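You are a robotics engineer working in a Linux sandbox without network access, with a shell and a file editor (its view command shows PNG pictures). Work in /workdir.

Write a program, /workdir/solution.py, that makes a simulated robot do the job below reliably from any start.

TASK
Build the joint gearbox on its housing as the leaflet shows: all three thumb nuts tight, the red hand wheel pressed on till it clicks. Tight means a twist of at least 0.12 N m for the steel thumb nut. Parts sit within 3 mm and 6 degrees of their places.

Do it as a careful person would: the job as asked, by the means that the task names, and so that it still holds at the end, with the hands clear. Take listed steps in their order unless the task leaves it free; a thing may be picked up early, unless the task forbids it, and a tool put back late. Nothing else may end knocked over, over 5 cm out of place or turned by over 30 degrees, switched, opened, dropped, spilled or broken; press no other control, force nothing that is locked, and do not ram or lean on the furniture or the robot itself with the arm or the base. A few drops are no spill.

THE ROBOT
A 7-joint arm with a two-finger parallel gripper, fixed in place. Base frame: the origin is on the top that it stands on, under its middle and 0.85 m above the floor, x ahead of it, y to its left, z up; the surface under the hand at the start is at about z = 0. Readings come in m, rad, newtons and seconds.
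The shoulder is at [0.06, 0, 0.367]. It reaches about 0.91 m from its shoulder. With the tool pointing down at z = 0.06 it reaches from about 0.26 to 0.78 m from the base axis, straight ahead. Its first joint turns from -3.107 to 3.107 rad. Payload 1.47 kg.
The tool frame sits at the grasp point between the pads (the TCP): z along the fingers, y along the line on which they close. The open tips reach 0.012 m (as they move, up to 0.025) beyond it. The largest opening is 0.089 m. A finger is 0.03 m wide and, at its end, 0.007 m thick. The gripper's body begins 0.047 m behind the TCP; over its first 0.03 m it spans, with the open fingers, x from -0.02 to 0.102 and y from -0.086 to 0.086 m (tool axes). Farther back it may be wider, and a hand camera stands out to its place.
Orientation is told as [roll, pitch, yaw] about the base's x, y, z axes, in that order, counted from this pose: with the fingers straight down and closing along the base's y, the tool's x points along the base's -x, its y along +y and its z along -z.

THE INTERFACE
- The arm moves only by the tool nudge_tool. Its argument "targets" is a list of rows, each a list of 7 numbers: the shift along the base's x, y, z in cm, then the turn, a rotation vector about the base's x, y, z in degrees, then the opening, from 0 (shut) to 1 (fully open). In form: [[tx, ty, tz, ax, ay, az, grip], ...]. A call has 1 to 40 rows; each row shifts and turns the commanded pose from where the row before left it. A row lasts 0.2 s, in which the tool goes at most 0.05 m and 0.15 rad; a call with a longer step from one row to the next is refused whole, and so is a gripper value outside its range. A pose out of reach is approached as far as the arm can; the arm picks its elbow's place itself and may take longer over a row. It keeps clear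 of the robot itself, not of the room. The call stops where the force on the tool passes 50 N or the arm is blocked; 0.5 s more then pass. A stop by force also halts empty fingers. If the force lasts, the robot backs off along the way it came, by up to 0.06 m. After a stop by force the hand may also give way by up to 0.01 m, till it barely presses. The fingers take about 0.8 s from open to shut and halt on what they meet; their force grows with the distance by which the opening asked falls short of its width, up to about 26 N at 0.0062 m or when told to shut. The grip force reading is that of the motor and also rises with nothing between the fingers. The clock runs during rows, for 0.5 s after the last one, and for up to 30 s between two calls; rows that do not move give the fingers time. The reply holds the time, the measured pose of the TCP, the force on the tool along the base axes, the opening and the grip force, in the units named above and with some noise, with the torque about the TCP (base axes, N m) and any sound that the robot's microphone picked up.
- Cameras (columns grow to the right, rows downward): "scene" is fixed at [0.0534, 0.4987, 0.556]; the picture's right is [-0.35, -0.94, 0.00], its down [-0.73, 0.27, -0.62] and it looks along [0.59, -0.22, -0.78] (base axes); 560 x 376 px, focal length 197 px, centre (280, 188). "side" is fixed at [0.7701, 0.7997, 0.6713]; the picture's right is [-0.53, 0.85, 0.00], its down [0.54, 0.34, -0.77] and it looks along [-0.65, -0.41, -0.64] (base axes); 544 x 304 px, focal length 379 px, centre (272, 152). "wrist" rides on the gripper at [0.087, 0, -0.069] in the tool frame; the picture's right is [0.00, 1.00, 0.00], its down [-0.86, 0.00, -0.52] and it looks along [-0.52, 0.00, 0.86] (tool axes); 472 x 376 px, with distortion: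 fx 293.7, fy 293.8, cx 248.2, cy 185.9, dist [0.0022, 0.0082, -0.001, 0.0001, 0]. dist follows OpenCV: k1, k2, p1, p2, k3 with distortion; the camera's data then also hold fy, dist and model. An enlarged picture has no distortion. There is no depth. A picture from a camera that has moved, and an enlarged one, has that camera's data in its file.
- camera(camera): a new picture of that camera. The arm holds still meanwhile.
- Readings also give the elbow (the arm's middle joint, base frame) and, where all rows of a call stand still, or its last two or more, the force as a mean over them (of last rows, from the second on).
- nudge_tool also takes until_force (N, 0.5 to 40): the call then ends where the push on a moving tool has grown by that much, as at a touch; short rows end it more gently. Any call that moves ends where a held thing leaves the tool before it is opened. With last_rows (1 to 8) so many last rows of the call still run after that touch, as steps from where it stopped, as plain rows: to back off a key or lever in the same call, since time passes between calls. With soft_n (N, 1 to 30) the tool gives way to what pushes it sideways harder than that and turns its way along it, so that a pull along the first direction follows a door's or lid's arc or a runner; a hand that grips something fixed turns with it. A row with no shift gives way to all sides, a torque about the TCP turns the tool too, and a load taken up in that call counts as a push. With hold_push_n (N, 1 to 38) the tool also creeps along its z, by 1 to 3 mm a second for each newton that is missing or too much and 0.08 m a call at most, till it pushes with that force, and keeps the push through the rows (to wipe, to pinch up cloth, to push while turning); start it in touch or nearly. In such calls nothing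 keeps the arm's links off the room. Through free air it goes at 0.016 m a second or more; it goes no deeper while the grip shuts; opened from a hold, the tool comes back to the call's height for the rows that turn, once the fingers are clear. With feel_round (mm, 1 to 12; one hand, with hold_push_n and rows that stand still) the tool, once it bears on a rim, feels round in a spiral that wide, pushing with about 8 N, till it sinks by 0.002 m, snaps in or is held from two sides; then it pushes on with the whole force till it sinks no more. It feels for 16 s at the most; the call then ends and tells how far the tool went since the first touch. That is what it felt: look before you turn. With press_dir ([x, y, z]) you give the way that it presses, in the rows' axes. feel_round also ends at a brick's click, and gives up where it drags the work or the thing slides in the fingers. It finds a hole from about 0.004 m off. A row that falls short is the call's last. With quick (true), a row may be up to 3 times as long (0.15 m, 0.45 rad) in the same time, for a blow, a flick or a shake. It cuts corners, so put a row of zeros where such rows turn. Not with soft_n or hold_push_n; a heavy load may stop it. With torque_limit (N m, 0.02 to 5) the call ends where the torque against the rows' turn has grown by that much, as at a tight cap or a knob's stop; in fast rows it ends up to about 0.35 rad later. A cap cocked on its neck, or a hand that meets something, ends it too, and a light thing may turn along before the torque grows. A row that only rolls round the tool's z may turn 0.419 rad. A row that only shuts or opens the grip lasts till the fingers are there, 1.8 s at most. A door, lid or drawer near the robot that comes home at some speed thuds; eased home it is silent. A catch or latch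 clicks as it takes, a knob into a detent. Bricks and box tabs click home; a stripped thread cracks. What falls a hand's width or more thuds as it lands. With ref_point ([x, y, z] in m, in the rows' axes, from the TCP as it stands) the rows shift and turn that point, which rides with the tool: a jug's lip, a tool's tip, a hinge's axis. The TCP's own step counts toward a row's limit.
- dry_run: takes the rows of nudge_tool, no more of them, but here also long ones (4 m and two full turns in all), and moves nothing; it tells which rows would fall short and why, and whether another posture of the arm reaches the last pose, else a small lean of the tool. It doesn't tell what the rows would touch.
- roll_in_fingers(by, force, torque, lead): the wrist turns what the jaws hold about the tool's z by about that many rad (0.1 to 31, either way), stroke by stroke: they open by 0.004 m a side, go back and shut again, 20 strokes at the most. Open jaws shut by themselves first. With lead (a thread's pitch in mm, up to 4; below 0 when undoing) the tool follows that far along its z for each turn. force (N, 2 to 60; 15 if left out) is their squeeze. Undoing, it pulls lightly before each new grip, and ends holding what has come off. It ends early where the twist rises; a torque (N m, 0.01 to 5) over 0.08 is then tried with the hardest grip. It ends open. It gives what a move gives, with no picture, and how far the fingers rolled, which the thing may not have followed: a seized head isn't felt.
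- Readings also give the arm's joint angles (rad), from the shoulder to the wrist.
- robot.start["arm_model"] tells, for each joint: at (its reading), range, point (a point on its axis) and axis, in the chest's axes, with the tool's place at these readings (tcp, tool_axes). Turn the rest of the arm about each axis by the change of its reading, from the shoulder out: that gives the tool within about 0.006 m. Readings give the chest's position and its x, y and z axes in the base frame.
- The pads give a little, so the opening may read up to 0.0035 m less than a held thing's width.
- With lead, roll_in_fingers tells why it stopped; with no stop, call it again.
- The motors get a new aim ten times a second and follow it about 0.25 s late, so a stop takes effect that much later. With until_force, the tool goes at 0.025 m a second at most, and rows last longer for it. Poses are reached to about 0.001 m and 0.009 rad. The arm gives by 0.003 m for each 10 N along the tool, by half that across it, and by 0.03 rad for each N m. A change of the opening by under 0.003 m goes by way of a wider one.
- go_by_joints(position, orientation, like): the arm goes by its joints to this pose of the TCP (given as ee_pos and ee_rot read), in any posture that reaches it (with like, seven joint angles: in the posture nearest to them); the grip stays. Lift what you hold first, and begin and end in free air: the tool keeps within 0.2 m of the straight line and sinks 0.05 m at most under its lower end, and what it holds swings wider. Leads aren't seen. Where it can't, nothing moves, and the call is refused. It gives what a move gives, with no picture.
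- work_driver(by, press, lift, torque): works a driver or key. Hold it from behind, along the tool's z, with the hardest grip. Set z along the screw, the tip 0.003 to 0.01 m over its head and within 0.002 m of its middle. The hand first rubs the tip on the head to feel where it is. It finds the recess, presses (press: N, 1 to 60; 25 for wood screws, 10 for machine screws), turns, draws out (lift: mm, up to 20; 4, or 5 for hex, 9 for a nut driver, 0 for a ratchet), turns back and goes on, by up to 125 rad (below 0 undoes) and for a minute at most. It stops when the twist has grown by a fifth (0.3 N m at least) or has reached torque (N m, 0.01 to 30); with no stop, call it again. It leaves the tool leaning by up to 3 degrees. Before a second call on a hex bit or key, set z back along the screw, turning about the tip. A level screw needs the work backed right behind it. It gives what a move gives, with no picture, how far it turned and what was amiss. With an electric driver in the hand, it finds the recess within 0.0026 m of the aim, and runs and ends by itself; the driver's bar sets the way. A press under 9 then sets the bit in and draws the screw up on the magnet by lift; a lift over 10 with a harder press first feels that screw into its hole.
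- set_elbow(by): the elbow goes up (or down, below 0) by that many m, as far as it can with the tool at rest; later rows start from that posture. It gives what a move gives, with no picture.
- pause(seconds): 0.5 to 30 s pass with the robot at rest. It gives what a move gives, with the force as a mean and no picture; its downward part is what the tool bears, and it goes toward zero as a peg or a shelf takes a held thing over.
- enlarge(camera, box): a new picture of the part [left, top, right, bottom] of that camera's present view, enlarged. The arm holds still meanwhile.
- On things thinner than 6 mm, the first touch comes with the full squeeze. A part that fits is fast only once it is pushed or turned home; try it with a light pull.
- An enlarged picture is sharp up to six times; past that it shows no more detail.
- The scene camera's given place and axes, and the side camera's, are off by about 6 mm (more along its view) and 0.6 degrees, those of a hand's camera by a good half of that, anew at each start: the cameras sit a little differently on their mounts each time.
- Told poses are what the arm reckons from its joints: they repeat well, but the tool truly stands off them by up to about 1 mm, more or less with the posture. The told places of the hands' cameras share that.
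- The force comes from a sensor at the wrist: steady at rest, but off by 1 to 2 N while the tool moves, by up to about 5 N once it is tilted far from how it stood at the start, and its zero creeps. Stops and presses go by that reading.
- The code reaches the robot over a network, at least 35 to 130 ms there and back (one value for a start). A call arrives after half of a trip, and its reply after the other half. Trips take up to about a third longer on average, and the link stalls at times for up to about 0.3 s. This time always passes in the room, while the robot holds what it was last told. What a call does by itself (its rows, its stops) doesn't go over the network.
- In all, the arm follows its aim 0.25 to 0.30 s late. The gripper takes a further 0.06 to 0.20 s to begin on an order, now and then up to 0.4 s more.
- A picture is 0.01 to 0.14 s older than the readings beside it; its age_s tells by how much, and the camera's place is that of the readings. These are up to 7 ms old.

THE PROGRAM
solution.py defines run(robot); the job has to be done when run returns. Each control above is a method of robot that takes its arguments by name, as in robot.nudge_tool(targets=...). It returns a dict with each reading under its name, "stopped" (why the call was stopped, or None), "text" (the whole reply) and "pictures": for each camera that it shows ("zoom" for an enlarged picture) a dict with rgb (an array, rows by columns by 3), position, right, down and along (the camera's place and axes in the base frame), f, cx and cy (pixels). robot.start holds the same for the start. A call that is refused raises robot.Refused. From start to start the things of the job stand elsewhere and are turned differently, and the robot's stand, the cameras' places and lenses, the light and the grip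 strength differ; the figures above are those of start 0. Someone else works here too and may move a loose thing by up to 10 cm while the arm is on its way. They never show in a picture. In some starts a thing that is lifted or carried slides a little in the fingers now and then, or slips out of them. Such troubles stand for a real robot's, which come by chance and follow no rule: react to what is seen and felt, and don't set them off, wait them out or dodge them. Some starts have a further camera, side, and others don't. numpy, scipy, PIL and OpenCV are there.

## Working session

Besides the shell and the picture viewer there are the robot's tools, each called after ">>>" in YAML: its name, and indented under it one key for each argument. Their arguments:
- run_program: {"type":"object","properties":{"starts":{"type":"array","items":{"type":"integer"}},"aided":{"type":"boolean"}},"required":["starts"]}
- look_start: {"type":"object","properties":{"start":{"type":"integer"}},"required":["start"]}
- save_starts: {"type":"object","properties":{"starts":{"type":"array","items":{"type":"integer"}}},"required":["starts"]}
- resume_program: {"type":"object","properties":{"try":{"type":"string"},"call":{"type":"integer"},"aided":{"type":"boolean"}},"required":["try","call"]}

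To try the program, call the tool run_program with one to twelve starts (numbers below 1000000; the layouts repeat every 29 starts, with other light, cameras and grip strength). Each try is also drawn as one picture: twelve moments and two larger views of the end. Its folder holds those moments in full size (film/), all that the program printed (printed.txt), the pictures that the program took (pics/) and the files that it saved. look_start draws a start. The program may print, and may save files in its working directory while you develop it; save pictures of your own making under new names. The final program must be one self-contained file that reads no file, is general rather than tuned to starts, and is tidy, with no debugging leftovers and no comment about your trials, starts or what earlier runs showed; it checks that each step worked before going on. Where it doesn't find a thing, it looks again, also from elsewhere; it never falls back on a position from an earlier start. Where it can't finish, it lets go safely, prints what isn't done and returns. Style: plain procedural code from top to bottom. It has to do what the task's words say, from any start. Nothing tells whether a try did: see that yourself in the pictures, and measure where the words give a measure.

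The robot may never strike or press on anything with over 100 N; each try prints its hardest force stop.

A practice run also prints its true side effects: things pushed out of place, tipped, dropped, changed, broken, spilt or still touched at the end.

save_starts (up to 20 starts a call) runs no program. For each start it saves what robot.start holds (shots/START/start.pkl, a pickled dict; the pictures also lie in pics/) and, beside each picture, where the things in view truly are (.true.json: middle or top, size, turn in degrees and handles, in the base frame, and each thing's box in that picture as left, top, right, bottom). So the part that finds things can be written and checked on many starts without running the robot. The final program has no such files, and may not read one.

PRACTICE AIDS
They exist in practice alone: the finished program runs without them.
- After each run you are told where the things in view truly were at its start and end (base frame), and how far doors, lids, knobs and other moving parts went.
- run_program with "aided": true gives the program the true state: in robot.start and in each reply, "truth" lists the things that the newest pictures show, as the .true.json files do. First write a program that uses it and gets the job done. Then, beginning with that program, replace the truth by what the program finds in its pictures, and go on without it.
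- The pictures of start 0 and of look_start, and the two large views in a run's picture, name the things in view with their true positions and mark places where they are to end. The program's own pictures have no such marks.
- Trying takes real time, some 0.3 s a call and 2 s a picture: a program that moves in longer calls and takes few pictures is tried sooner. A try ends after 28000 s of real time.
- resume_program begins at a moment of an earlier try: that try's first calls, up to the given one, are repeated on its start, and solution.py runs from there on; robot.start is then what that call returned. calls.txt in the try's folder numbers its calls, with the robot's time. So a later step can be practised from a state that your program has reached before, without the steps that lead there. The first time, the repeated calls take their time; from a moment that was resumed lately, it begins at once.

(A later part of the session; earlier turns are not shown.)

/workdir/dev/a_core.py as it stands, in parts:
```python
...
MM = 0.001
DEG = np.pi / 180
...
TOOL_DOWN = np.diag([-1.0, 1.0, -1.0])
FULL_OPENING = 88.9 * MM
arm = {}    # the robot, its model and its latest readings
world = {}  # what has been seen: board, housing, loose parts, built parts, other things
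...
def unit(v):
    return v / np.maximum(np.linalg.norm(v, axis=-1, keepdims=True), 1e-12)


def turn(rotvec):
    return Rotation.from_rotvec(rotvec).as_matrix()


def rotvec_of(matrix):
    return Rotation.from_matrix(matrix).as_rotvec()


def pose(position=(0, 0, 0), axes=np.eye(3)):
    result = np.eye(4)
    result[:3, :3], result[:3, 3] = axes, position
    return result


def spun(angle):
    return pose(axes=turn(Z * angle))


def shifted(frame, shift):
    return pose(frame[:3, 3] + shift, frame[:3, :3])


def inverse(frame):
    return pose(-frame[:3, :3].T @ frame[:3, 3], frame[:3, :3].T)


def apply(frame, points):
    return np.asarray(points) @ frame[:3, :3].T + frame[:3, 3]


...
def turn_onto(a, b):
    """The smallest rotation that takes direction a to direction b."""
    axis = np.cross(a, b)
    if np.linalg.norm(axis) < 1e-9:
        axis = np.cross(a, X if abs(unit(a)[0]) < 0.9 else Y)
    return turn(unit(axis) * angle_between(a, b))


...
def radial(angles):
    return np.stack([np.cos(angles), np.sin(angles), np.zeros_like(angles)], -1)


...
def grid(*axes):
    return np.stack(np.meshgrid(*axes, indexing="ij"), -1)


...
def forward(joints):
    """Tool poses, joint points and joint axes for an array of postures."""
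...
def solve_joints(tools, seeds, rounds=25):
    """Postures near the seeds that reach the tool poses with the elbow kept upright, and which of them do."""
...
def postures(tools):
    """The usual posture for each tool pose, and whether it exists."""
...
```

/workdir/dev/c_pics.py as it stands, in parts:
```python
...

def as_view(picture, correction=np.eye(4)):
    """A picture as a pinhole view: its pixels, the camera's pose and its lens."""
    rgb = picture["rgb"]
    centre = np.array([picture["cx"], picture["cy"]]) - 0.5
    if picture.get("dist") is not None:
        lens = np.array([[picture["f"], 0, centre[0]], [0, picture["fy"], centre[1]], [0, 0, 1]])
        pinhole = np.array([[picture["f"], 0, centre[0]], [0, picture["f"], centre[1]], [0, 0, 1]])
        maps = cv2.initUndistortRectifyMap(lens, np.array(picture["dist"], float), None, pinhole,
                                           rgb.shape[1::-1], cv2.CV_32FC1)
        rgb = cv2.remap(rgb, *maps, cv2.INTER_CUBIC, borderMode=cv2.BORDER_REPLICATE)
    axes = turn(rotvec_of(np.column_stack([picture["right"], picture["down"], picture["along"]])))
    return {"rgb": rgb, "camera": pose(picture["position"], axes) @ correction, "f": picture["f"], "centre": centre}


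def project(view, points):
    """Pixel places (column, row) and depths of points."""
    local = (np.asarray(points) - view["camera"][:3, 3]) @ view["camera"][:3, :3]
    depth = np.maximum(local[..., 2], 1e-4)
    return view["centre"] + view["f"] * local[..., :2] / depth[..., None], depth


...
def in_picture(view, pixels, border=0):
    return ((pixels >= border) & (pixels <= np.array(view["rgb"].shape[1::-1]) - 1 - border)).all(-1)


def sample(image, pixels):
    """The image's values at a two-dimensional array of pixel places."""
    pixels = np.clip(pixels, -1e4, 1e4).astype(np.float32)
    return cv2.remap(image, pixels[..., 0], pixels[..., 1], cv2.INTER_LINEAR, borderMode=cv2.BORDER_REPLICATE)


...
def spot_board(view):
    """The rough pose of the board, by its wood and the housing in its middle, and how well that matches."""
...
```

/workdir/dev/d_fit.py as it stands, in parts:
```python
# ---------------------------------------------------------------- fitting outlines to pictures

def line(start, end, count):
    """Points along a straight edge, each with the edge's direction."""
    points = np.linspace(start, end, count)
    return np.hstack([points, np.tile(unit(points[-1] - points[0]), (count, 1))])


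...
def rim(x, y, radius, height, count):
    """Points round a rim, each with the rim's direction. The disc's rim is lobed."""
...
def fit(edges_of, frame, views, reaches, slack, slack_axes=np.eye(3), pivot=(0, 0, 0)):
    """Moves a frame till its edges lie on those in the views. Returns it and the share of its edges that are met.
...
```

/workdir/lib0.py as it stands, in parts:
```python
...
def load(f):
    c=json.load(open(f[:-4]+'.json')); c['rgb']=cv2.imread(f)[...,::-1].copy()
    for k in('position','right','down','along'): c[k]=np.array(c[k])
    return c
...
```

View /workdir/start0/pics/000_side.png

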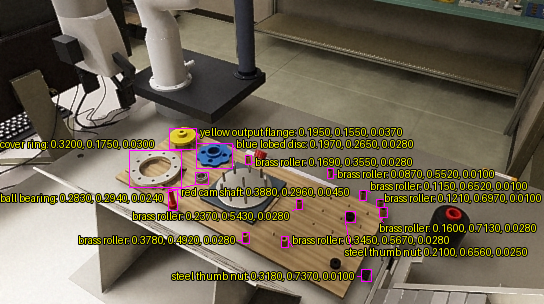

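View /workdir/shots/0/pics/000_scene.png

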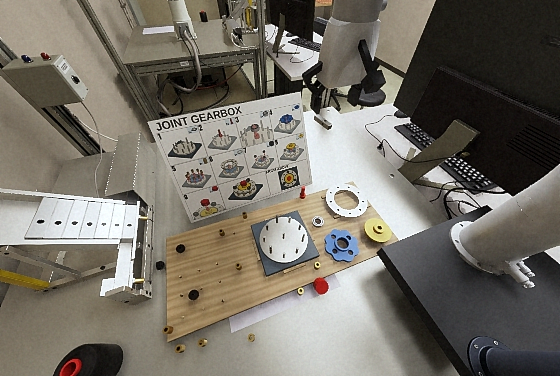

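```bash
cd /workdir && cat > dev/env0.py <<'E'
exec(open('/workdir/dev/a_core.py').read()); exec(open('/workdir/dev/c_pics.py').read()); exec(open('/workdir/dev/d_fit.py').read()); exec(open('/workdir/dev/t_calib.py').read())
E
cat > /tmp/t1.py <<'E'
exec(open('/workdir/dev/env0.py').read())
cal=pickle.load(open('dev/cal007.pkl','rb'))
ims=[]
for s in (0,2,15):
    D=pickle.load(open(f'runs/007_start{s}/calib.pkl','rb'))
    print(set(d[1]['rgb'].shape for d in D))
    st=pickle.load(open(f'shots/{s}/start.pkl','rb'))
    B=spot_board(as_view(st['pictures']['scene']))[1]; print(B[:3,3],st['ee_pos'])
    V=[as_view(d[1],cal[s]) for d in D if d[0][0]=='pegs']
    c=np.array([0.265,round((B[1,3]-0.01)/0.05)*0.05+0.01,0])
    P=grid(np.arange(-0.14,0.14,0.0005),np.arange(0.06,0.35,0.0005),[0.026])[:,:,0]+c
    im=sample(V[0]['rgb'],project(V[0],P)[0])[...,::-1].copy()
    for y in np.arange(0.1,0.35,0.05): cv2.putText(im,'%.2f'%y,(int((y-0.06)/0.0005),10),0,0.4,(0,0,255)); cv2.line(im,(int((y-0.06)/0.0005),0),(int((y-0.06)/0.0005),20),(0,0,255))
    for x in np.arange(-0.1,0.11,0.05): cv2.putText(im,'%.2f'%x,(0,int((x+0.14)/0.0005)),0,0.4,(0,0,255)); cv2.line(im,(0,int((x+0.14)/0.0005)),(20,int((x+0.14)/0.0005)),(0,0,255))
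    ims.append(im)
cv2.imwrite('pics/t.png',np.hstack(ims))
for s in range(29):
    st=pickle.load(open(f'shots/{s}/start.pkl','rb')); print(s,st['ee_pos'],np.round(st['pictures']['scene']['position'],2),list(st['pictures']),end=' | ')
E
python3 /tmp/t1.py
```

```text
{(376, 472, 3)}
[0.27 0.41 0.  ] [0.4164, 0.2321, 0.3152]
{(376, 472, 3)}
[0.26 0.4  0.  ] [0.1964, 0.3347, 0.3346]
{(376, 472, 3)}
[0.27 0.41 0.  ] [-0.0984, 0.4488, 0.3482]
0 [0.4164, 0.2321, 0.3152] [0.05 0.5  0.56] ['scene', 'wrist', 'side'] | 1 [0.3736, 0.1199, 0.3568] [0.4  0.65 0.56] ['scene', 'wrist', 'side'] | 2 [0.1964, 0.3347, 0.3346] [0.4  0.65 0.72] ['scene', 'wrist', 'side'] | 3 [-0.0371, 0.4622, 0.3577] [0.4  0.65 0.72] ['scene', 'wrist', 'side'] | 4 [0.1759, 0.3454, 0.3054] [0.4  0.5  0.56] ['scene', 'wrist', 'side'] | 5 [0.0194, 0.4492, 0.3546] [0.4  0.5  0.56] ['scene', 'wrist', 'side'] | 6 [0.1626, 0.3246, 0.3056] [0.4  0.65 0.71] ['scene', 'wrist', 'side'] | 7 [0.3355, 0.1243, 0.2739] [0.05 0.65 0.72] ['scene', 'wrist', 'side'] | 8 [-0.1496, 0.362, 0.3526] [0.22 0.65 0.72] ['scene', 'wrist', 'side'] | 9 [0.1817, 0.3715, 0.3017] [0.4  0.5  0.72] ['scene', 'wrist', 'side'] | 10 [0.3412, 0.3377, 0.3311] [0.22 0.65 0.56] ['scene', 'wrist', 'side'] | 11 [0.3874, 0.2529, 0.3634] [0.05 0.65 0.72] ['scene', 'wrist', 'side'] | 12 [0.2129, 0.4587, 0.2645] [0.05 0.65 0.72] ['scene', 'wrist', 'side'] | 13 [0.3699, 0.1613, 0.3152] [0.05 0.65 0.72] ['scene', 'wrist', 'side'] | 14 [-0.0836, 0.4051, 0.295] [0.22 0.5  0.71] ['scene', 'wrist', 'side'] | 15 [-0.0984, 0.4488, 0.3482] [0.22 0.65 0.72] ['scene', 'wrist', 'side'] | 16 [0.4846, 0.2239, 0.2675] [0.22 0.65 0.56] ['scene', 'wrist', 'side'] | 17 [-0.0169, 0.4824, 0.3026] [0.4  0.5  0.72] ['scene', 'wrist', 'side'] | 18 [0.292, 0.2076, 0.2838] [0.05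 0.65 0.72] ['scene', 'wrist', 'side'] | 19 [0.1741, 0.3941, 0.3682] [0.4  0.65 0.72] ['scene', 'wrist', 'side'] | 20 [0.2022, 0.3012, 0.3195] [0.4  0.5  0.56] ['scene', 'wrist', 'side'] | 21 [0.3188, 0.2285, 0.2639] [0.05 0.65 0.72] ['scene', 'wrist', 'side'] | 22 [-0.0373, 0.4679, 0.3202] [0.22 0.65 0.56] ['scene', 'wrist', 'side'] | 23 [0.4044, 0.297, 0.2891] [0.22 0.65 0.72] ['scene', 'wrist', 'side'] | 24 [0.3677, 0.2638, 0.2629] [0.05 0.65 0.56] ['scene', 'wrist', 'side'] | 25 [0.3665, 0.1351, 0.3175] [0.4  0.65 0.56] ['scene', 'wrist', 'side'] | 26 [-0.1535, 0.436, 0.294] [0.22 0.5  0.72] ['scene', 'wrist', 'side'] | 27 [0.1278, 0.3638, 0.3261] [0.4  0.65 0.56] ['scene', 'wrist', 'side'] | 28 [0.4121, 0.3359, 0.3644] [0.22 0.5  0.71] ['scene', 'wrist', 'side'] | 
```

View /workdir/pics/t.png

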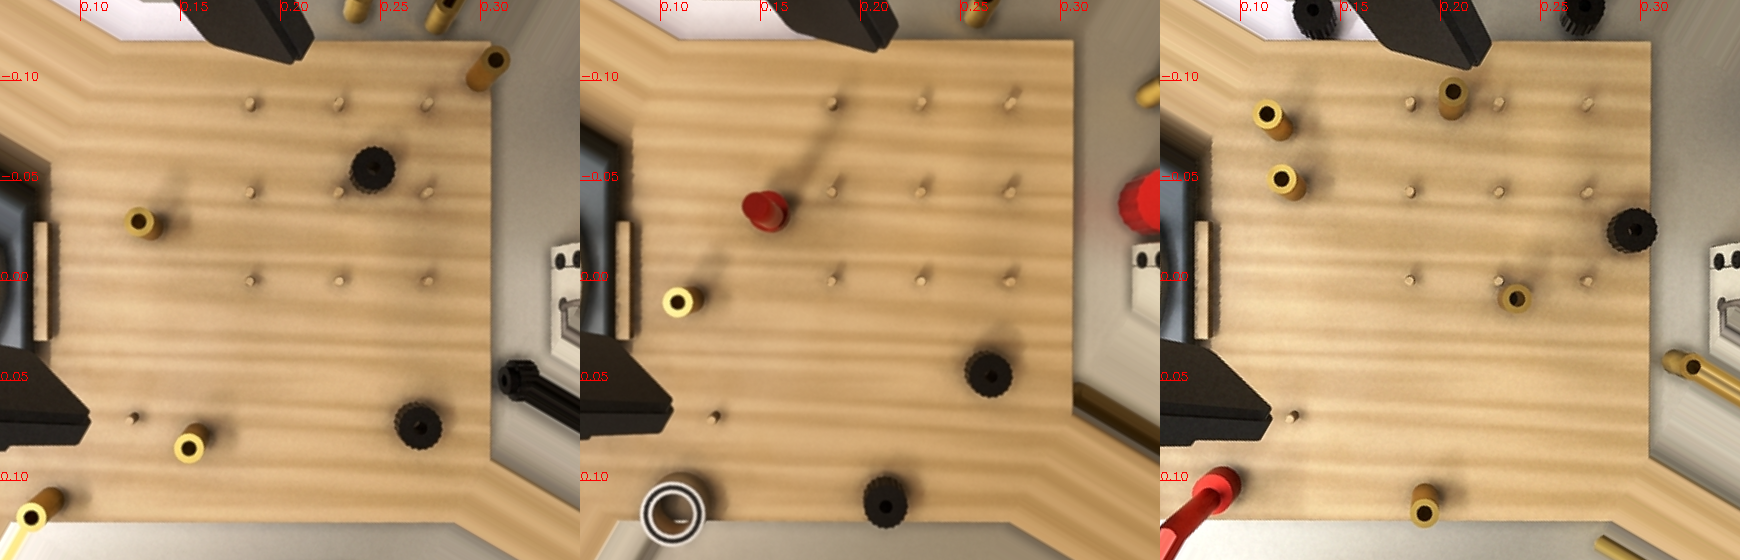

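```bash
cd /workdir
python3 - <<'E'
s=open('/workdir/dev/a_core.py').read()
head,rest=s.split("arm = {}",1)
open('/workdir/dev/a_head.py','w').write(head.rstrip()+"\n")
open('/workdir/dev/b_core.py','w').write("\narm = {}"+rest)
E
cat > dev/a_sizes.py <<'E'

# A shape is made of rounds (x, y, radius, bottom, top); mouths (x, y, radius, height) are the rims on their faces.
# Grips (distance from the axis, width, bottom, top) are the places where the fingers may close on it.
PINS = [(52 * np.cos(k * 40 * DEG), 52 * np.sin(k * 40 * DEG)) for k in range(9)]
STUDS = PINS[::3]
LEGS = [(29.5, 0), (0, 29.5), (-29.5, 0), (0, -29.5)]
SHAPES_MM = {
    "housing": {"rounds": [(0, 0, 65.5, -10, 0), (0, 0, 2.9, 0, 29)] + [(x, y, 2.8, 26, 40) for x, y in STUDS]
                + [(x, y, 3.5, 0, 26) for x, y in PINS],
                "mouths": [(0, 0, 2.2, 30)] + [(x, y, 2, 41) if (x, y) in STUDS else (x, y, 2.5, 27) for x, y in PINS]},
    "pegs": {"rounds": [(x, y, 3, 0, 23) for x in (-90, -45, 0) for y in (185, 230, 275)] + [(70, 125, 3, 0, 27)]},
    "shaft": {"rounds": [(3, 0, 10, 0, 12), (0, 0, 6, 12, 53)], "mouths": [(0, 0, 3.2, 0)],
              "grips": [(0, 12, 13, 53)]},
    "bearing": {"rounds": [(0, 0, 16, 0, 12)], "mouths": [(0, 0, r, z) for r in (14.4, 11.95, 10.2) for z in (0, 12)],
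                "grips": [(0, 32, 0, 12)]},
    "disc": {"rounds": [(0, 0, 44.65, 0, 10), (0, 0, 20.5, 10, 20)],
             "mouths": [(0, 0, 16.2, 20)] + [(x, y, 7, 10) for x, y in LEGS], "grips": [(0, 41, 10, 20)]},
    "roller": {"rounds": [(0, 0, 7, 0, 20)], "mouths": [(0, 0, 3.8, 0), (0, 0, 3.8, 20)], "grips": [(0, 14, 0, 20)]},
    "ring": {"rounds": [(0, 0, 64, 0, 8)], "mouths": [(0, 0, 39.75, 8)] + [(x, y, 4, 8) for x, y in PINS],
             "grips": [(51.9, 24.2, 0, 8), (-51.9, 24.2, 0, 8)], "hollow": 39.75},
    "nut": {"rounds": [(0, 0, 7, 0, 4), (0, 0, 10.8, 4, 14)], "mouths": [(0, 0, 3.3, 14)], "grips": [(0, 21.6, 4, 14)]},
    "flange": {"rounds": [(0, 0, 36, 18, 26), (0, 0, 14, 26, 38)] + [(x, y, 3.5, 0, 18) for x, y in LEGS],
               "mouths": [(0, 0, 6.3, 38)], "grips": [(0, 28, 26, 38), (0, 72, 18, 26)]},
    "wheel": {"rounds": [(0, 0, 18, 0, 20)], "mouths": [], "grips": [(0, 36, 0, 20)]},
}
SHAPES = {kind: {key: np.array(sizes) * MM for key, sizes in shape.items()} for kind, shape in SHAPES_MM.items()}
DISC_RADIUS = SHAPES["disc"]["rounds"][0, 2]
DISC_LOBES = np.array([-2.96, -0.26, 0]) * MM
BOARD_HALF = np.array([0.125, 0.31])
BOARD_TOP = 18 * MM
PLATE_HALF = 75 * MM
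FLOOR_RADIUS = 64 * MM
FLOOR_TOP = 38 * MM

# The robot's own stand, in the base frame.
STAND_BOXES = np.array([[(-0.15, -0.13, 0.075), (0.15, 0.21, 0.10)], [(-0.15, -0.13, 0), (0.10, 0.15, 0.10)]])
STAND_ROUNDS = np.array([(0.06, 0, 0.075, 0.1, 0.43), (-0.10, 0.17, 0.05, 0.1, 1.0)])
E
cat > dev/e_room.py <<'E'


# ---------------------------------------------------------------- room for the arm

def fingertip(width):
    """How far the fingertips reach beyond the TCP at an opening."""
    return np.sqrt(0.055 ** 2 - (0.035465 - (FULL_OPENING - width) / 2) ** 2) - 0.030039


def hand_boxes(width):
    """Boxes round what the hand camera sees of the hand, in the tool frame."""
    tip, half = fingertip(width) / MM, width / 2 / MM
    boxes = [[(-17, half - 0.5, tip - 20), (17, half + 9, tip + 1)], [(-17, half - 0.5, -60), (17, half + 16, tip - 15)],
             [(-17, 0, -90), (17, half + 45, tip - 38)]]
    return np.sort(np.vstack([boxes, np.array(boxes) * [1, -1, 1]]), axis=1) * MM


def hand_balls(width):
    """The hand as balls (x, y, z, radius) in the tool frame, with a margin on all but the fingers."""
    tip, half = fingertip(width) / MM, width / 2 / MM
    side = [(x, half + share * (7 + 0.45 * up), tip - up, 0)
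            for x in range(-16, 17, 4) for share in (0, 0.5, 1) for up in (0, 5, 11, 18, 26)]
    side += [(x, half + out, tip - up, 10) for x in (-7, 7) for out, up in ((11, 35), (11, 48), (24, 48), (28, 62))]
    side += [(0, (half + 28) * (1 - share) + 38 * share, (tip - 62) * (1 - share) - 100 * share, 19)
             for share in (0.15, 0.5, 0.85)]
    side += [(0, y, z, 25) for y in (9, 28) for z in (-67, -85)]
    side += [(x, 20, z, 30) for x in (-14, 14) for z in (-100, -125, -150)]
    side += [(x, 5, z, 18) for x in (60, 80, 96) for z in (-73, -90)]
    middle = [(-38, 0, -96, 26), (60, 0, -115, 26)] + [(0, 0, z, 50) for z in (-185, -215, -245, -275)]
    return np.vstack([side, np.array(side) * [1, -1, 1, 1], middle]) * MM


def distance_outside(excess):
    return np.linalg.norm(np.maximum(excess, 0), axis=-1) + np.minimum(excess.max(-1), 0)


def gap_to_boxes(boxes, points):
    return np.min([distance_outside(np.maximum(low - points, points - high)) for low, high in np.asarray(boxes)], 0)


def gap_to_rounds(rounds, points, hollow=-1.0):
    gaps = []
    for x, y, radius, bottom, top in rounds:
        away, up = np.hypot(points[:, 0] - x, points[:, 1] - y), points[:, 2]
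        gaps.append(distance_outside(np.column_stack([np.maximum(away - radius, hollow - away),
                                                      np.maximum(bottom - up, up - top)])))
    return np.min(gaps, 0)


def gap_to_ground(points):
    """Distances to the table, the board and the housing's plate with the strips round it."""
    nest = PLATE_HALF + 12 * MM
    boxes = [[(*-BOARD_HALF, -1), (*BOARD_HALF, BOARD_TOP)], [(-nest, -nest, 0), (nest, nest, FLOOR_TOP - 8 * MM)]]
    return np.minimum(points[:, 2], gap_to_boxes(boxes, apply(inverse(world["board"]), points)))


def gaps(balls, without=None):
    """How far balls (x, y, z, radius) are from everything known. Gaps of over 3 cm are not told apart."""
    points, radii = balls.reshape(-1, 4)[:, :3], balls.reshape(-1, 4)[:, 3]
    result = np.minimum(gap_to_boxes(STAND_BOXES, points), gap_to_rounds(STAND_ROUNDS, points))
    cells = (apply(inverse(world["map"]), points) - MAP_CORNER) / MAP_CELL
    result = np.minimum(result, ndimage.map_coordinates(world["free"], cells.T, order=1, mode="nearest"))
    low = np.flatnonzero(points[:, 2] - radii < 0.14)
    result[low] = np.minimum(result[low], gap_to_ground(points[low]))
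    for thing in world["fixed"] + world["parts"]:
        if thing is not without and thing is not arm["held"]:
            shape = SHAPES[thing["kind"]]
            local = apply(inverse(thing["pose"]), points[low])
            x, y, radius, bottom, top = shape["rounds"].T
            bounds = np.min([x - radius, y - radius, bottom], 1), np.max([x + radius, y + radius, top], 1)
            near = np.maximum(bounds[0] - local, local - bounds[1]).max(1) < radii[low] + 0.03
            result[low[near]] = np.minimum(result[low[near]],
                                           gap_to_rounds(shape["rounds"], local[near], shape.get("hollow", -1.0)))
    return np.minimum(result - radii, 0.03).reshape(balls.shape[:-1])


def rim_points(kind):
    return np.vstack([rim(x, y, radius, z, 16 if radius < 0.02 else 48)[:, :3]
                      for x, y, radius, *ends in SHAPES[kind]["rounds"] for z in ends])


def carried(balls, tools):
    """Balls given in the tool frame, for each of the tool poses."""
    points = balls[:, :3] @ tools[:, :3, :3].transpose(0, 2, 1) + tools[:, None, :3, 3]
    return np.concatenate([points, np.broadcast_to(balls[:, 3:], (*points.shape[:2], 1))], -1)


def forearm_room(joints):
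    points = forward(joints)[1]
    places = np.linspace(points[:, 3], points[:, 5], 8, axis=1)[:, 2:]
    return gaps(np.concatenate([places, np.full((*places.shape[:2], 1), 0.075)], -1)).min(1)


def room(joints):
    """The smallest gap left round the forearm, the hand and what it holds, for each posture."""
    balls = hand_balls(arm["width"])
    if arm["held"]:
        balls = np.vstack([balls, np.pad(apply(arm["hold"], rim_points(arm["held"]["kind"])), ((0, 0), (0, 1)))])
    return np.minimum(gaps(carried(balls, forward(joints)[0])).min(1), forearm_room(joints))
E
cat >> dev/a_sizes.py <<'E'

# The map of the other things round the board.
MAP_CELL = 6 * MM
MAP_CORNER = np.array([-0.48, -0.66, 0])
MAP_CELLS = (160, 220, 80)
UNSEEN_HEIGHT = 0.31
EYE_HEIGHT = 0.46
E
cat > dev/f_move.py <<'E'


# ---------------------------------------------------------------- moving

def note(reply):
    """Keeps the readings of a reply."""
    arm["tool"] = pose(reply["ee_pos"], Rotation.from_euler("xyz", reply["ee_rot"]).as_matrix() @ TOOL_DOWN)
    arm["joints"] = np.array(reply["joint angles"])
    arm["width"] = reply["grip_width"]
    arm["force"] = np.array(reply.get("mean force", reply["ft_force"]))
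    arm["aim"] = arm["tool"]
    return reply


def glide(goal, speed=0.15, rest=0, **options):
    """Moves the tool along a straight line, then stands still for so many rows."""
    shift, twist = goal[:3, 3] - arm["aim"][:3, 3], rotvec_of(goal[:3, :3] @ arm["aim"][:3, :3].T)
    count = int(min(36, max(np.linalg.norm(shift) / (0.2 * speed), np.linalg.norm(twist) / 0.12) + 1))
    opening = float(np.clip(arm["opening"] / FULL_OPENING, 0, 1))
    rows = [np.r_[shift * 100 / count, twist / DEG / count, opening].tolist()] * count + [[0] * 6 + [opening]] * rest
    reply = note(arm["robot"].nudge_tool(targets=rows, **options))
    if not reply["stopped"] and np.linalg.norm((arm["tool"] - goal)[:3, 3]) < 2 * MM:
        arm["aim"] = goal
    return reply


def set_fingers(opening):
    arm["opening"] = opening
    return glide(arm["aim"])


def swing(joints, tool=None, halvings=2):
    """Goes by the joints to a posture, in shorter legs where the robot refuses a long one."""
    tool = forward(joints)[0][0] if tool is None else tool
    try:
        reply = note(arm["robot"].go_by_joints(
            position=tool[:3, 3].tolist(), like=joints.tolist(),
            orientation=Rotation.from_matrix(tool[:3, :3] @ TOOL_DOWN).as_euler("xyz").tolist()))
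    except arm["robot"].Refused:
        return halvings > 0 and swing((arm["joints"] + joints) / 2, None, halvings - 1) and swing(joints, tool, halvings - 1)
    return not reply["stopped"]


def travel(tool, joints):
    """Takes the tool to a pose on a free way. Tells whether it got there."""
    start = arm["joints"]
    middle = radial((start[0] + joints[0]) / 2)
    between = pose(arm["chest"] * [1, 1, 0] + 0.4 * middle,
                   turn(Z * ((start[0] + joints[0] - start[6] - joints[6]) / 2 + np.pi)) @ TOOL_DOWN)
    ways = [[]]
    for rise in (0.04, 0.10, 0.20):
        found, reached = postures([shifted(arm["tool"], Z * rise), shifted(between, Z * (0.16 + rise)),
                                   shifted(tool, Z * rise)])
        ways += [list(found[use]) for use in ([0], [2], [1], [0, 2], [0, 1], [1, 2], [0, 1, 2]) if reached[use].all()]
    best = (-np.inf, None)
    for way in ways:
        stops = [start, *way, joints]
        path = np.vstack([np.linspace(a, b, 2 + int(np.abs(b - a).max() / 0.025)) for a, b in zip(stops, stops[1:])])
        left = room(path)
        places = forward(path)[0][:, :3, 3]
        wanted = np.minimum(0.015, np.min([left[end] + 0.2 * np.linalg.norm(places - places[end], axis=1)
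                                           for end in (0, -1)], 0))
        best = max(best, ((left - wanted).min(), way), key=lambda entry: entry[0])
        if best[0] > -MM:
            break
    return best[0] > -8 * MM and all(swing(stop) for stop in best[1]) and swing(joints, tool)
E
cat > dev/g_look.py <<'E'


# ---------------------------------------------------------------- taking pictures

def hand_view(picture):
    view = as_view(picture, arm["correction"])
    view.update(tool=arm["tool"], width=arm["width"])
    return view


def lens_pixels(points):
    """Where points fall in the hand camera's present picture, and their depths."""
    return project({**arm["lens"], "camera": arm["tool"] @ arm["mount"] @ arm["correction"]}, points)


def enlarged(corner, times):
    """The enlarged view of the part of the hand camera's picture that begins at a corner."""
    size = np.array(arm["lens"]["rgb"].shape[1::-1])
    corner = np.clip(corner, 0, size - size / times)
    box = np.r_[corner, np.minimum(corner + size / times, size)]
    return hand_view(arm["robot"].enlarge(camera="wrist", box=box.tolist())["pictures"]["zoom"])


def close_up(point, span):
    """A view of so many metres round a point."""
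    size = np.array(arm["lens"]["rgb"].shape[1::-1])
    pixel, depth = lens_pixels(point)
    times = np.clip(size[1] * depth / (span * arm["lens"]["f"]), 1.02, 6)
    return enlarged(pixel - size / times / 2, times)


def sharp_view(points, times=3):
    """The hand camera's whole view, filled with enlarged pictures where it shows any of the points."""
    view = hand_view(arm["robot"].camera(camera="wrist")["pictures"]["wrist"])
    size = np.array(view["rgb"].shape[1::-1])
    pixels = lens_pixels(points)[0]
    pixels = pixels[in_picture(view, pixels)]
    sharp = {**view, "rgb": cv2.resize(view["rgb"], None, fx=times, fy=times, interpolation=cv2.INTER_CUBIC),
             "f": view["f"] * times, "centre": (view["centre"] + 0.5) * times - 0.5, "plain": view}
    tile = size / times - 1
    cells, counts = np.unique((pixels - pixels.min(0)) // tile, axis=0, return_counts=True)
    for cell in cells[counts > 0.12 * counts.max()]:
        part = enlarged(pixels.min(0) + cell * tile, times)
        scale = sharp["f"] / part["f"]
        warp = np.column_stack([np.eye(2) * scale, sharp["centre"] - part["centre"] * scale])
        cv2.warpAffine(part["rgb"], warp, (size * times).tolist(), sharp["rgb"], cv2.INTER_CUBIC, cv2.BORDER_TRANSPARENT)
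    return sharp


def viewpoints(eyes, directions):
    """Takes the hand camera to one eye after the other, looking along the directions, and yields at each."""
    eyes = np.asarray(eyes)
    shoulder = forward(arm["joints"])[1][0, 0]
    outward = (eyes - shoulder) * [1, 1, 0]
    eyes = eyes - outward + unit(outward) * np.clip(np.linalg.norm(outward, axis=1, keepdims=True), 0.3, 0.68)
    tools = np.array([pose(eye, turn_onto(-Z, direction) @ turn(Z * roll) @ TOOL_DOWN) @ inverse(arm["mount"])
                      for roll in around(24) for eye, direction in zip(eyes, np.broadcast_to(directions, eyes.shape))])
    joints, good = postures(tools)
    good &= (room(joints) > 0.008) & (joints[:, 3] < 2.85)
    cost = 100 * ~good + 4 * tools[:, 2, 2] + 0.1 * np.abs(joints - arm["joints"]).sum(1)
    roll = cost.reshape(24, -1).sum(1).argmin()
    for k in roll * len(eyes) + np.arange(len(eyes)):
        if good[k] and travel(tools[k], joints[k]):
            glide(arm["aim"])
            yield


def finger_edges(width):
    """The edges of the fingers that the hand camera sees against the background, in the tool frame."""
    tip, edges = fingertip(width) / MM - 0.15 * (width - 0.02) / 0.07, []
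    for side in (-1, 1):
        pad, back = side * width / 2 / MM, side * (width / 2 / MM + 6.89)
        edges += [line([9, pad, tip - 0.89], [-9, pad, tip - 0.89], 14),
                  line([-14.3, pad, tip - 8], [-14.3, pad, tip - 34], 14),
                  line([16.07, back, tip - 6], [16.07, back, tip - 15], 12),
                  line([14.5, pad + side * 2.8, tip - 0.31], [14.5, pad + side * 5.2, tip - 0.31], 8)]
    return np.vstack(edges) * [MM, MM, MM, 1, 1, 1]


def calibrate_camera():
    """Finds how the hand camera truly sits on its mount, from where it sees the fingers. Tells how well they fit."""
    arm["correction"], views = np.eye(4), []
    for opening in np.array([0.25, 0.6, 1]) * FULL_OPENING:
        arm["opening"] = opening
        glide(arm["aim"], rest=4)
        for side in (-1, 1):
            view = close_up(apply(arm["tool"], [0, side * (opening / 2 + 2 * MM), fingertip(opening) - 11 * MM]), 0.05)
            views.append({**view, "camera": arm["mount"]})

    def edges_of(_, view):
        return finger_edges(view["width"])

    tries = [fit(edges_of, pose(shift * MM), views, np.array([2.5, 1.5, 1]) * MM, [5 * MM] * 3 + [0.1 * DEG] * 3)
             for shift in grid([-3, 0, 3], [-3, 0, 3], [-5, 0, 5]).reshape(-1, 3) @ arm["mount"][:3, :3].T]
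    fingers, score = fit(edges_of, max(tries, key=lambda entry: entry[1])[0], views,
                         np.array([1, 0.6, 0.4, 0.3, 0.3]) * MM, [5 * MM] * 3 + [1 * DEG] * 3)
    arm["correction"] = inverse(arm["mount"]) @ inverse(fingers) @ arm["mount"]
    return score
E
cat > dev/x_survey.py <<'E'

import pickle, time
def log(*a):
    with open('log.txt','a') as f: print(*a,file=f)
def pack(v):
    v={k:x for k,x in v.items() if k!='tones'}
    v['rgb']=cv2.imencode('.png',v['rgb'])[1]
    if 'plain' in v: v['plain']=pack(v['plain'])
    return v
def run(robot):
    t0=time.time(); np.set_printoptions(suppress=True,precision=3,linewidth=200)
    arm.update(robot=robot,model=robot.start['arm_model'],chest=np.array(robot.start['chest position']),held=None,opening=FULL_OPENING,correction=np.eye(4)); note(robot.start)
    arm['lens']=as_view(robot.start['pictures']['wrist']); arm['mount']=inverse(arm['tool'])@arm['lens']['camera']
    sc,B=spot_board(as_view(robot.start['pictures']['scene']))
    if B[:3,0]@B[:3,3]<0: B=B@spun(np.pi)
    world.update(board=B,map=B,fixed=[],parts=[],free=np.broadcast_to(np.arange(MAP_CELLS[2])*MAP_CELL-UNSEEN_HEIGHT,MAP_CELLS))
    glide(shifted(arm['tool'],Z*max(0,0.37-arm['tool'][2,3])))
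    for _ in viewpoints([apply(B,[0,0.2,EYE_HEIGHT])],-Z): s=calibrate_camera()
    log('calib',s,arm['correction'][:3,3]*1e3,rotvec_of(arm['correction'][:3,:3])/DEG,time.time()-t0)
    region=apply(B,grid(np.linspace(-.21,.21,22),np.linspace(-.39,.39,40),[0.02]).reshape(-1,3))
    eyes=apply(B,[(0.07*(-1)**k,y,EYE_HEIGHT) for k,y in enumerate([.28,.28,.14,.05,-.05,-.14,-.26,-.26])])
    D=dict(board=B,mount=arm['mount'],corr=arm['correction'],sharp=[],out=[],own=[])
    for _ in viewpoints(eyes,-Z): D['sharp'].append(pack(sharp_view(region))); log('eye',arm['joints'],time.time()-t0)
    for tx,ty in ((0.05,-.45),(.3,-.15),(.3,.15),(0.05,.45),(-.25,.25)):
        c=np.array([tx*0.1+(0.1 if ty<0 else 0.0),ty*0.45,EYE_HEIGHT+0.02]); d=unit(np.array([tx,ty,0.08])-c)
        E=apply(B,c+0.06*radial(around(3))@turn_onto(-Z,d).T)
        D['out'].append([pack(hand_view(robot.camera(camera='wrist')['pictures']['wrist'])) for _ in viewpoints(E,B[:3,:3]@d)]); log('out',len(D['out'][-1]),arm['joints'],time.time()-t0)
    pickle.dump(D,open('survey.pkl','wb'))
E
cat > build.sh <<'E'
#!/bin/bash
# build.sh last_piece... : concatenates the common pieces and the given ones
cd /workdir/dev && cat a_head.py a_sizes.py b_core.py c_pics.py d_fit.py e_room.py f_move.py g_look.py "$@" > ../solution.py && python3 -m py_compile ../solution.py
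E
chmod +x build.sh && ./build.sh x_survey.py
cat > dev/fake.py <<'E'
"""kinematic stand-in for the robot, to check code paths offline"""
import pickle, numpy as np
from scipy.spatial.transform import Rotation
class Fake:
    class Refused(Exception): pass
    def __init__(s,S,n):
        s.S=S; s.start=pickle.load(open(f'/workdir/shots/{n}/start.pkl','rb')); s.q=np.array(s.start['joint angles']); s.w=0.0888; s.n=0; s.pics=0
        s.T=S.pose(s.start['ee_pos'],Rotation.from_euler('xyz',s.start['ee_rot']).as_matrix()@S.TOOL_DOWN)
    def rep(s):
        s.n+=1
        return {'ee_pos':s.T[:3,3].copy(),'ee_rot':Rotation.from_matrix(s.T[:3,:3]@s.S.TOOL_DOWN).as_euler('xyz'),'joint angles':s.q.copy(),'grip_width':s.w,'ft_force':[0,0,0],'torque':[0,0,0],'grip_force':0,'stopped':None,'text':'','clock':0}
    def nudge_tool(s,targets,**k):
        for r in targets:
            s.T=s.S.pose(s.T[:3,3]+np.array(r[:3])/100,s.S.turn(np.radians(r[3:6]))@s.T[:3,:3]); s.w=r[6]*0.0889
        s.q=s.S.solve_joints(s.T[None],s.q[None])[0][0]; return s.rep()
    def go_by_joints(s,position,orientation,like):
        s.T=s.S.pose(position,Rotation.from_euler('xyz',orientation).as_matrix()@s.S.TOOL_DOWN); s.q=np.array(like); return s.rep()
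    def pic(s):
        p=dict(s.start['pictures']['wrist']); C=s.T@s.S.arm['mount']; s.pics+=1
        p.update(position=C[:3,3],right=C[:3,0],down=C[:3,1],along=C[:3,2]); return p
    def camera(s,camera): return {**s.rep(),'pictures':{camera:s.pic()}}
    def enlarge(s,camera,box):
        assert box[0]>=0 and box[1]>=0 and box[2]<=472 and box[3]<=376
        p=s.pic(); k=472/(box[2]-box[0]); p.update(f=p['f']*k,cx=(p['cx']-box[0])*k,cy=(p['cy']-box[1])*k,dist=None); return {**s.rep(),'pictures':{'zoom':p}}
E
mkdir -p /tmp/w && cd /tmp/w && cat > /tmp/t2.py <<'E'
import sys,os; sys.path[:0]=['/workdir','/workdir/dev']
import solution as S, fake
for n in map(int,sys.argv[1:]):
    if os.path.exists('log.txt'): os.remove('log.txt')
    R=fake.Fake(S,n); S.run(R); print(n,R.n,R.pics); print(open('log.txt').read())
E
python3 /tmp/t2.py 0 12 16; python3 -c "
import pickle
print(set(pickle.load(open(f'/workdir/shots/{n}/start.pkl','rb'))['pictures']['wrist']['rgb'].shape for n in range(29)),[round(pickle.load(open(f'/workdir/shots/{n}/start.pkl','rb'))['pictures']['wrist']['f']) for n in range(29)])"
```

```text
0 142 90
calib 0.43458104995637975 [ 0.066 -1.172  2.287] [ 0.314  0.067 -0.055] 2.0480401515960693
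eye [ 0.94   0.613  0.     1.207  0.562  1.278 -1.57 ] 2.357358694076538
eye [ 1.15   0.494  0.     1.41   0.572  1.1   -1.435] 2.5611190795898438
eye [ 0.837  0.416  0.     1.496  0.573  1.254 -1.708] 2.7537741661071777
eye [ 0.977 -0.105  0.     2.165  0.62   1.059 -1.683] 2.973297357559204
eye [ 0.569 -0.023  0.     2.042  0.551  1.296 -1.986] 3.154554605484009
eye [ 0.592 -0.612  0.     2.567  0.547  1.34  -1.933] 3.351703405380249
eye [ 0.082 -0.279  0.     2.268  0.405  1.528 -2.369] 3.5234179496765137
eye [ 0.374 -0.484  0.     2.459  0.499  1.423 -2.121] 3.682530164718628
out 3 [ 0.307 -0.721  0.     2.317 -0.017  1.562 -0.999] 3.918125629425049
out 3 [ 0.537 -0.074  0.     1.909  0.094  1.351 -2.105] 4.159523010253906
out 3 [ 0.944  0.086  0.     1.796  0.046  1.115 -2.253] 4.393142938613892
out 3 [ 1.465  0.439  0.     1.5   -0.682  1.004  2.458] 4.6440794467926025
out 3 [1.405 0.121 0.    1.662 0.022 1.305 1.935] 4.868161678314209

12 141 89
calib 0.4687241302451167 [0.138 4.296 1.394] [ 0.133  0.151 -0.088] 2.1296513080596924
eye [ 1.041  0.548  0.     1.316  0.569  1.189 -1.508] 2.404804229736328
eye [ 1.263  0.44   0.     1.5    0.572  1.012 -1.355] 2.605835437774658
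eye [ 0.934  0.281  0.     1.693  0.594  1.153 -1.665] 2.807335376739502
eye [ 1.101 -0.22   0.     2.292  0.63   0.986 -1.589] 3.00870680809021
eye [ 0.649 -0.163  0.     2.197  0.571  1.246 -1.932] 3.163916826248169
eye [ 0.725 -0.73   0.     2.649  0.564  1.305 -1.806] 3.3204586505889893
eye [ 0.138 -0.333  0.     2.319  0.426  1.511 -2.321] 3.516209840774536
eye [ 0.523 -0.59   0.     2.545  0.534  1.373 -1.99 ] 3.6827564239501953
out 3 [ 0.407 -0.818  0.     2.371 -0.031  1.583 -0.909] 3.9591708183288574
out 3 [ 0.604 -0.215  0.     2.058  0.11   1.318 -2.051] 4.228078603744507
out 3 [ 1.034 -0.028  0.     1.937  0.059  1.064 -2.179] 4.49838662147522
out 3 [ 1.102  0.41   0.     1.552  0.755  1.053 -2.539] 4.790125608444214
out 3 [1.513 0.104 0.    1.677 0.03  1.331 2.034] 5.193984746932983

16 140 88
calib 0.37473579726892214 [-2.442 -0.575 -7.256] [0.044 0.068 0.115] 2.176469564437866
eye [ 0.024  0.427  0.     1.477  0.572  1.276 -1.728] 2.457958459854126
eye [ 0.245  0.129  0.     1.901  0.616  1.059 -1.621] 2.6672191619873047
eye [-0.172  0.115  0.     1.882  0.559  1.296 -1.94 ] 2.880596160888672
eye [-0.149 -0.45   0.     2.454  0.565  1.279 -1.925] 3.096989631652832
eye [-0.563 -0.135  0.     2.137  0.456  1.466 -2.258] 3.3180437088012695
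eye [-0.611 -0.351  0.     2.338  0.439  1.498 -2.291] 3.5535264015197754
eye [-1.067 -0.105  0.     2.075  0.253  1.657 -2.679] 3.7812447547912598
eye [-1.071 -0.103  0.     2.074  0.251  1.658 -2.682] 3.9977893829345703
out 3 [-1.008 -0.485  0.     2.148 -0.031  1.592 -1.759] 4.283170938491821
out 3 [-0.588 -0.175  0.     2.01   0.092  1.368 -2.45 ] 4.568756341934204
out 3 [-0.03  -0.174  0.     2.06  -0.017  1.186 -2.648] 4.850539207458496
out 3 [ 0.418  0.206  0.     1.641 -0.093  1.255  2.828] 5.225327968597412
out 3 [ 0.503 -0.366  0.     2.163  0.034  1.32   1.808] 5.497498035430908

{(376, 472, 3)} [294, 294, 294, 294, 294, 294, 294, 294, 294, 294, 294, 294, 294, 294, 294, 294, 294, 294, 294, 294, 294, 294, 294, 294, 294, 294, 294, 294, 294]
```

```bash
cd /workdir && python3 - <<'E'
s=open('dev/x_survey.py').read()
s=s.replace("    pickle.dump(D,","""    if abs(robot.start['ee_pos'][0]-0.4164)<1e-3:
        world['free']=world['free']+0.22
        for e,t in (((0.3,0.4,0.3),(0.05,0.18,0.08)),((0.1,0.5,0.25),(0.02,0.18,0.08)),((0.36,0.05,0.25),(0.12,0.05,0.05)),((0.35,0.25,0.22),(0.1,0.1,0.05)),((-0.05,0.45,0.3),(-0.03,0.17,0.15))):
            for _ in viewpoints([e],unit(np.array(t)-e)):
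                D['own'].append(pack(sharp_view(np.array(t)+grid([-.1,0,.1],[-.1,0,.1],[-.05,.05]).reshape(-1,3),2))); log('own',e)
    pickle.dump(D,""")
open('dev/x_survey.py','w').write(s)
E
./build.sh x_survey.py && cd /tmp/w && python3 /tmp/t2.py 0 | tail -7
```

```text
out 3 [1.405 0.121 0.    1.662 0.022 1.305 1.935] 5.491364240646362
own (0.3, 0.4, 0.3)
own (0.1, 0.5, 0.25)
own (0.36, 0.05, 0.25)
own (0.35, 0.25, 0.22)
own (-0.05, 0.45, 0.3)
```

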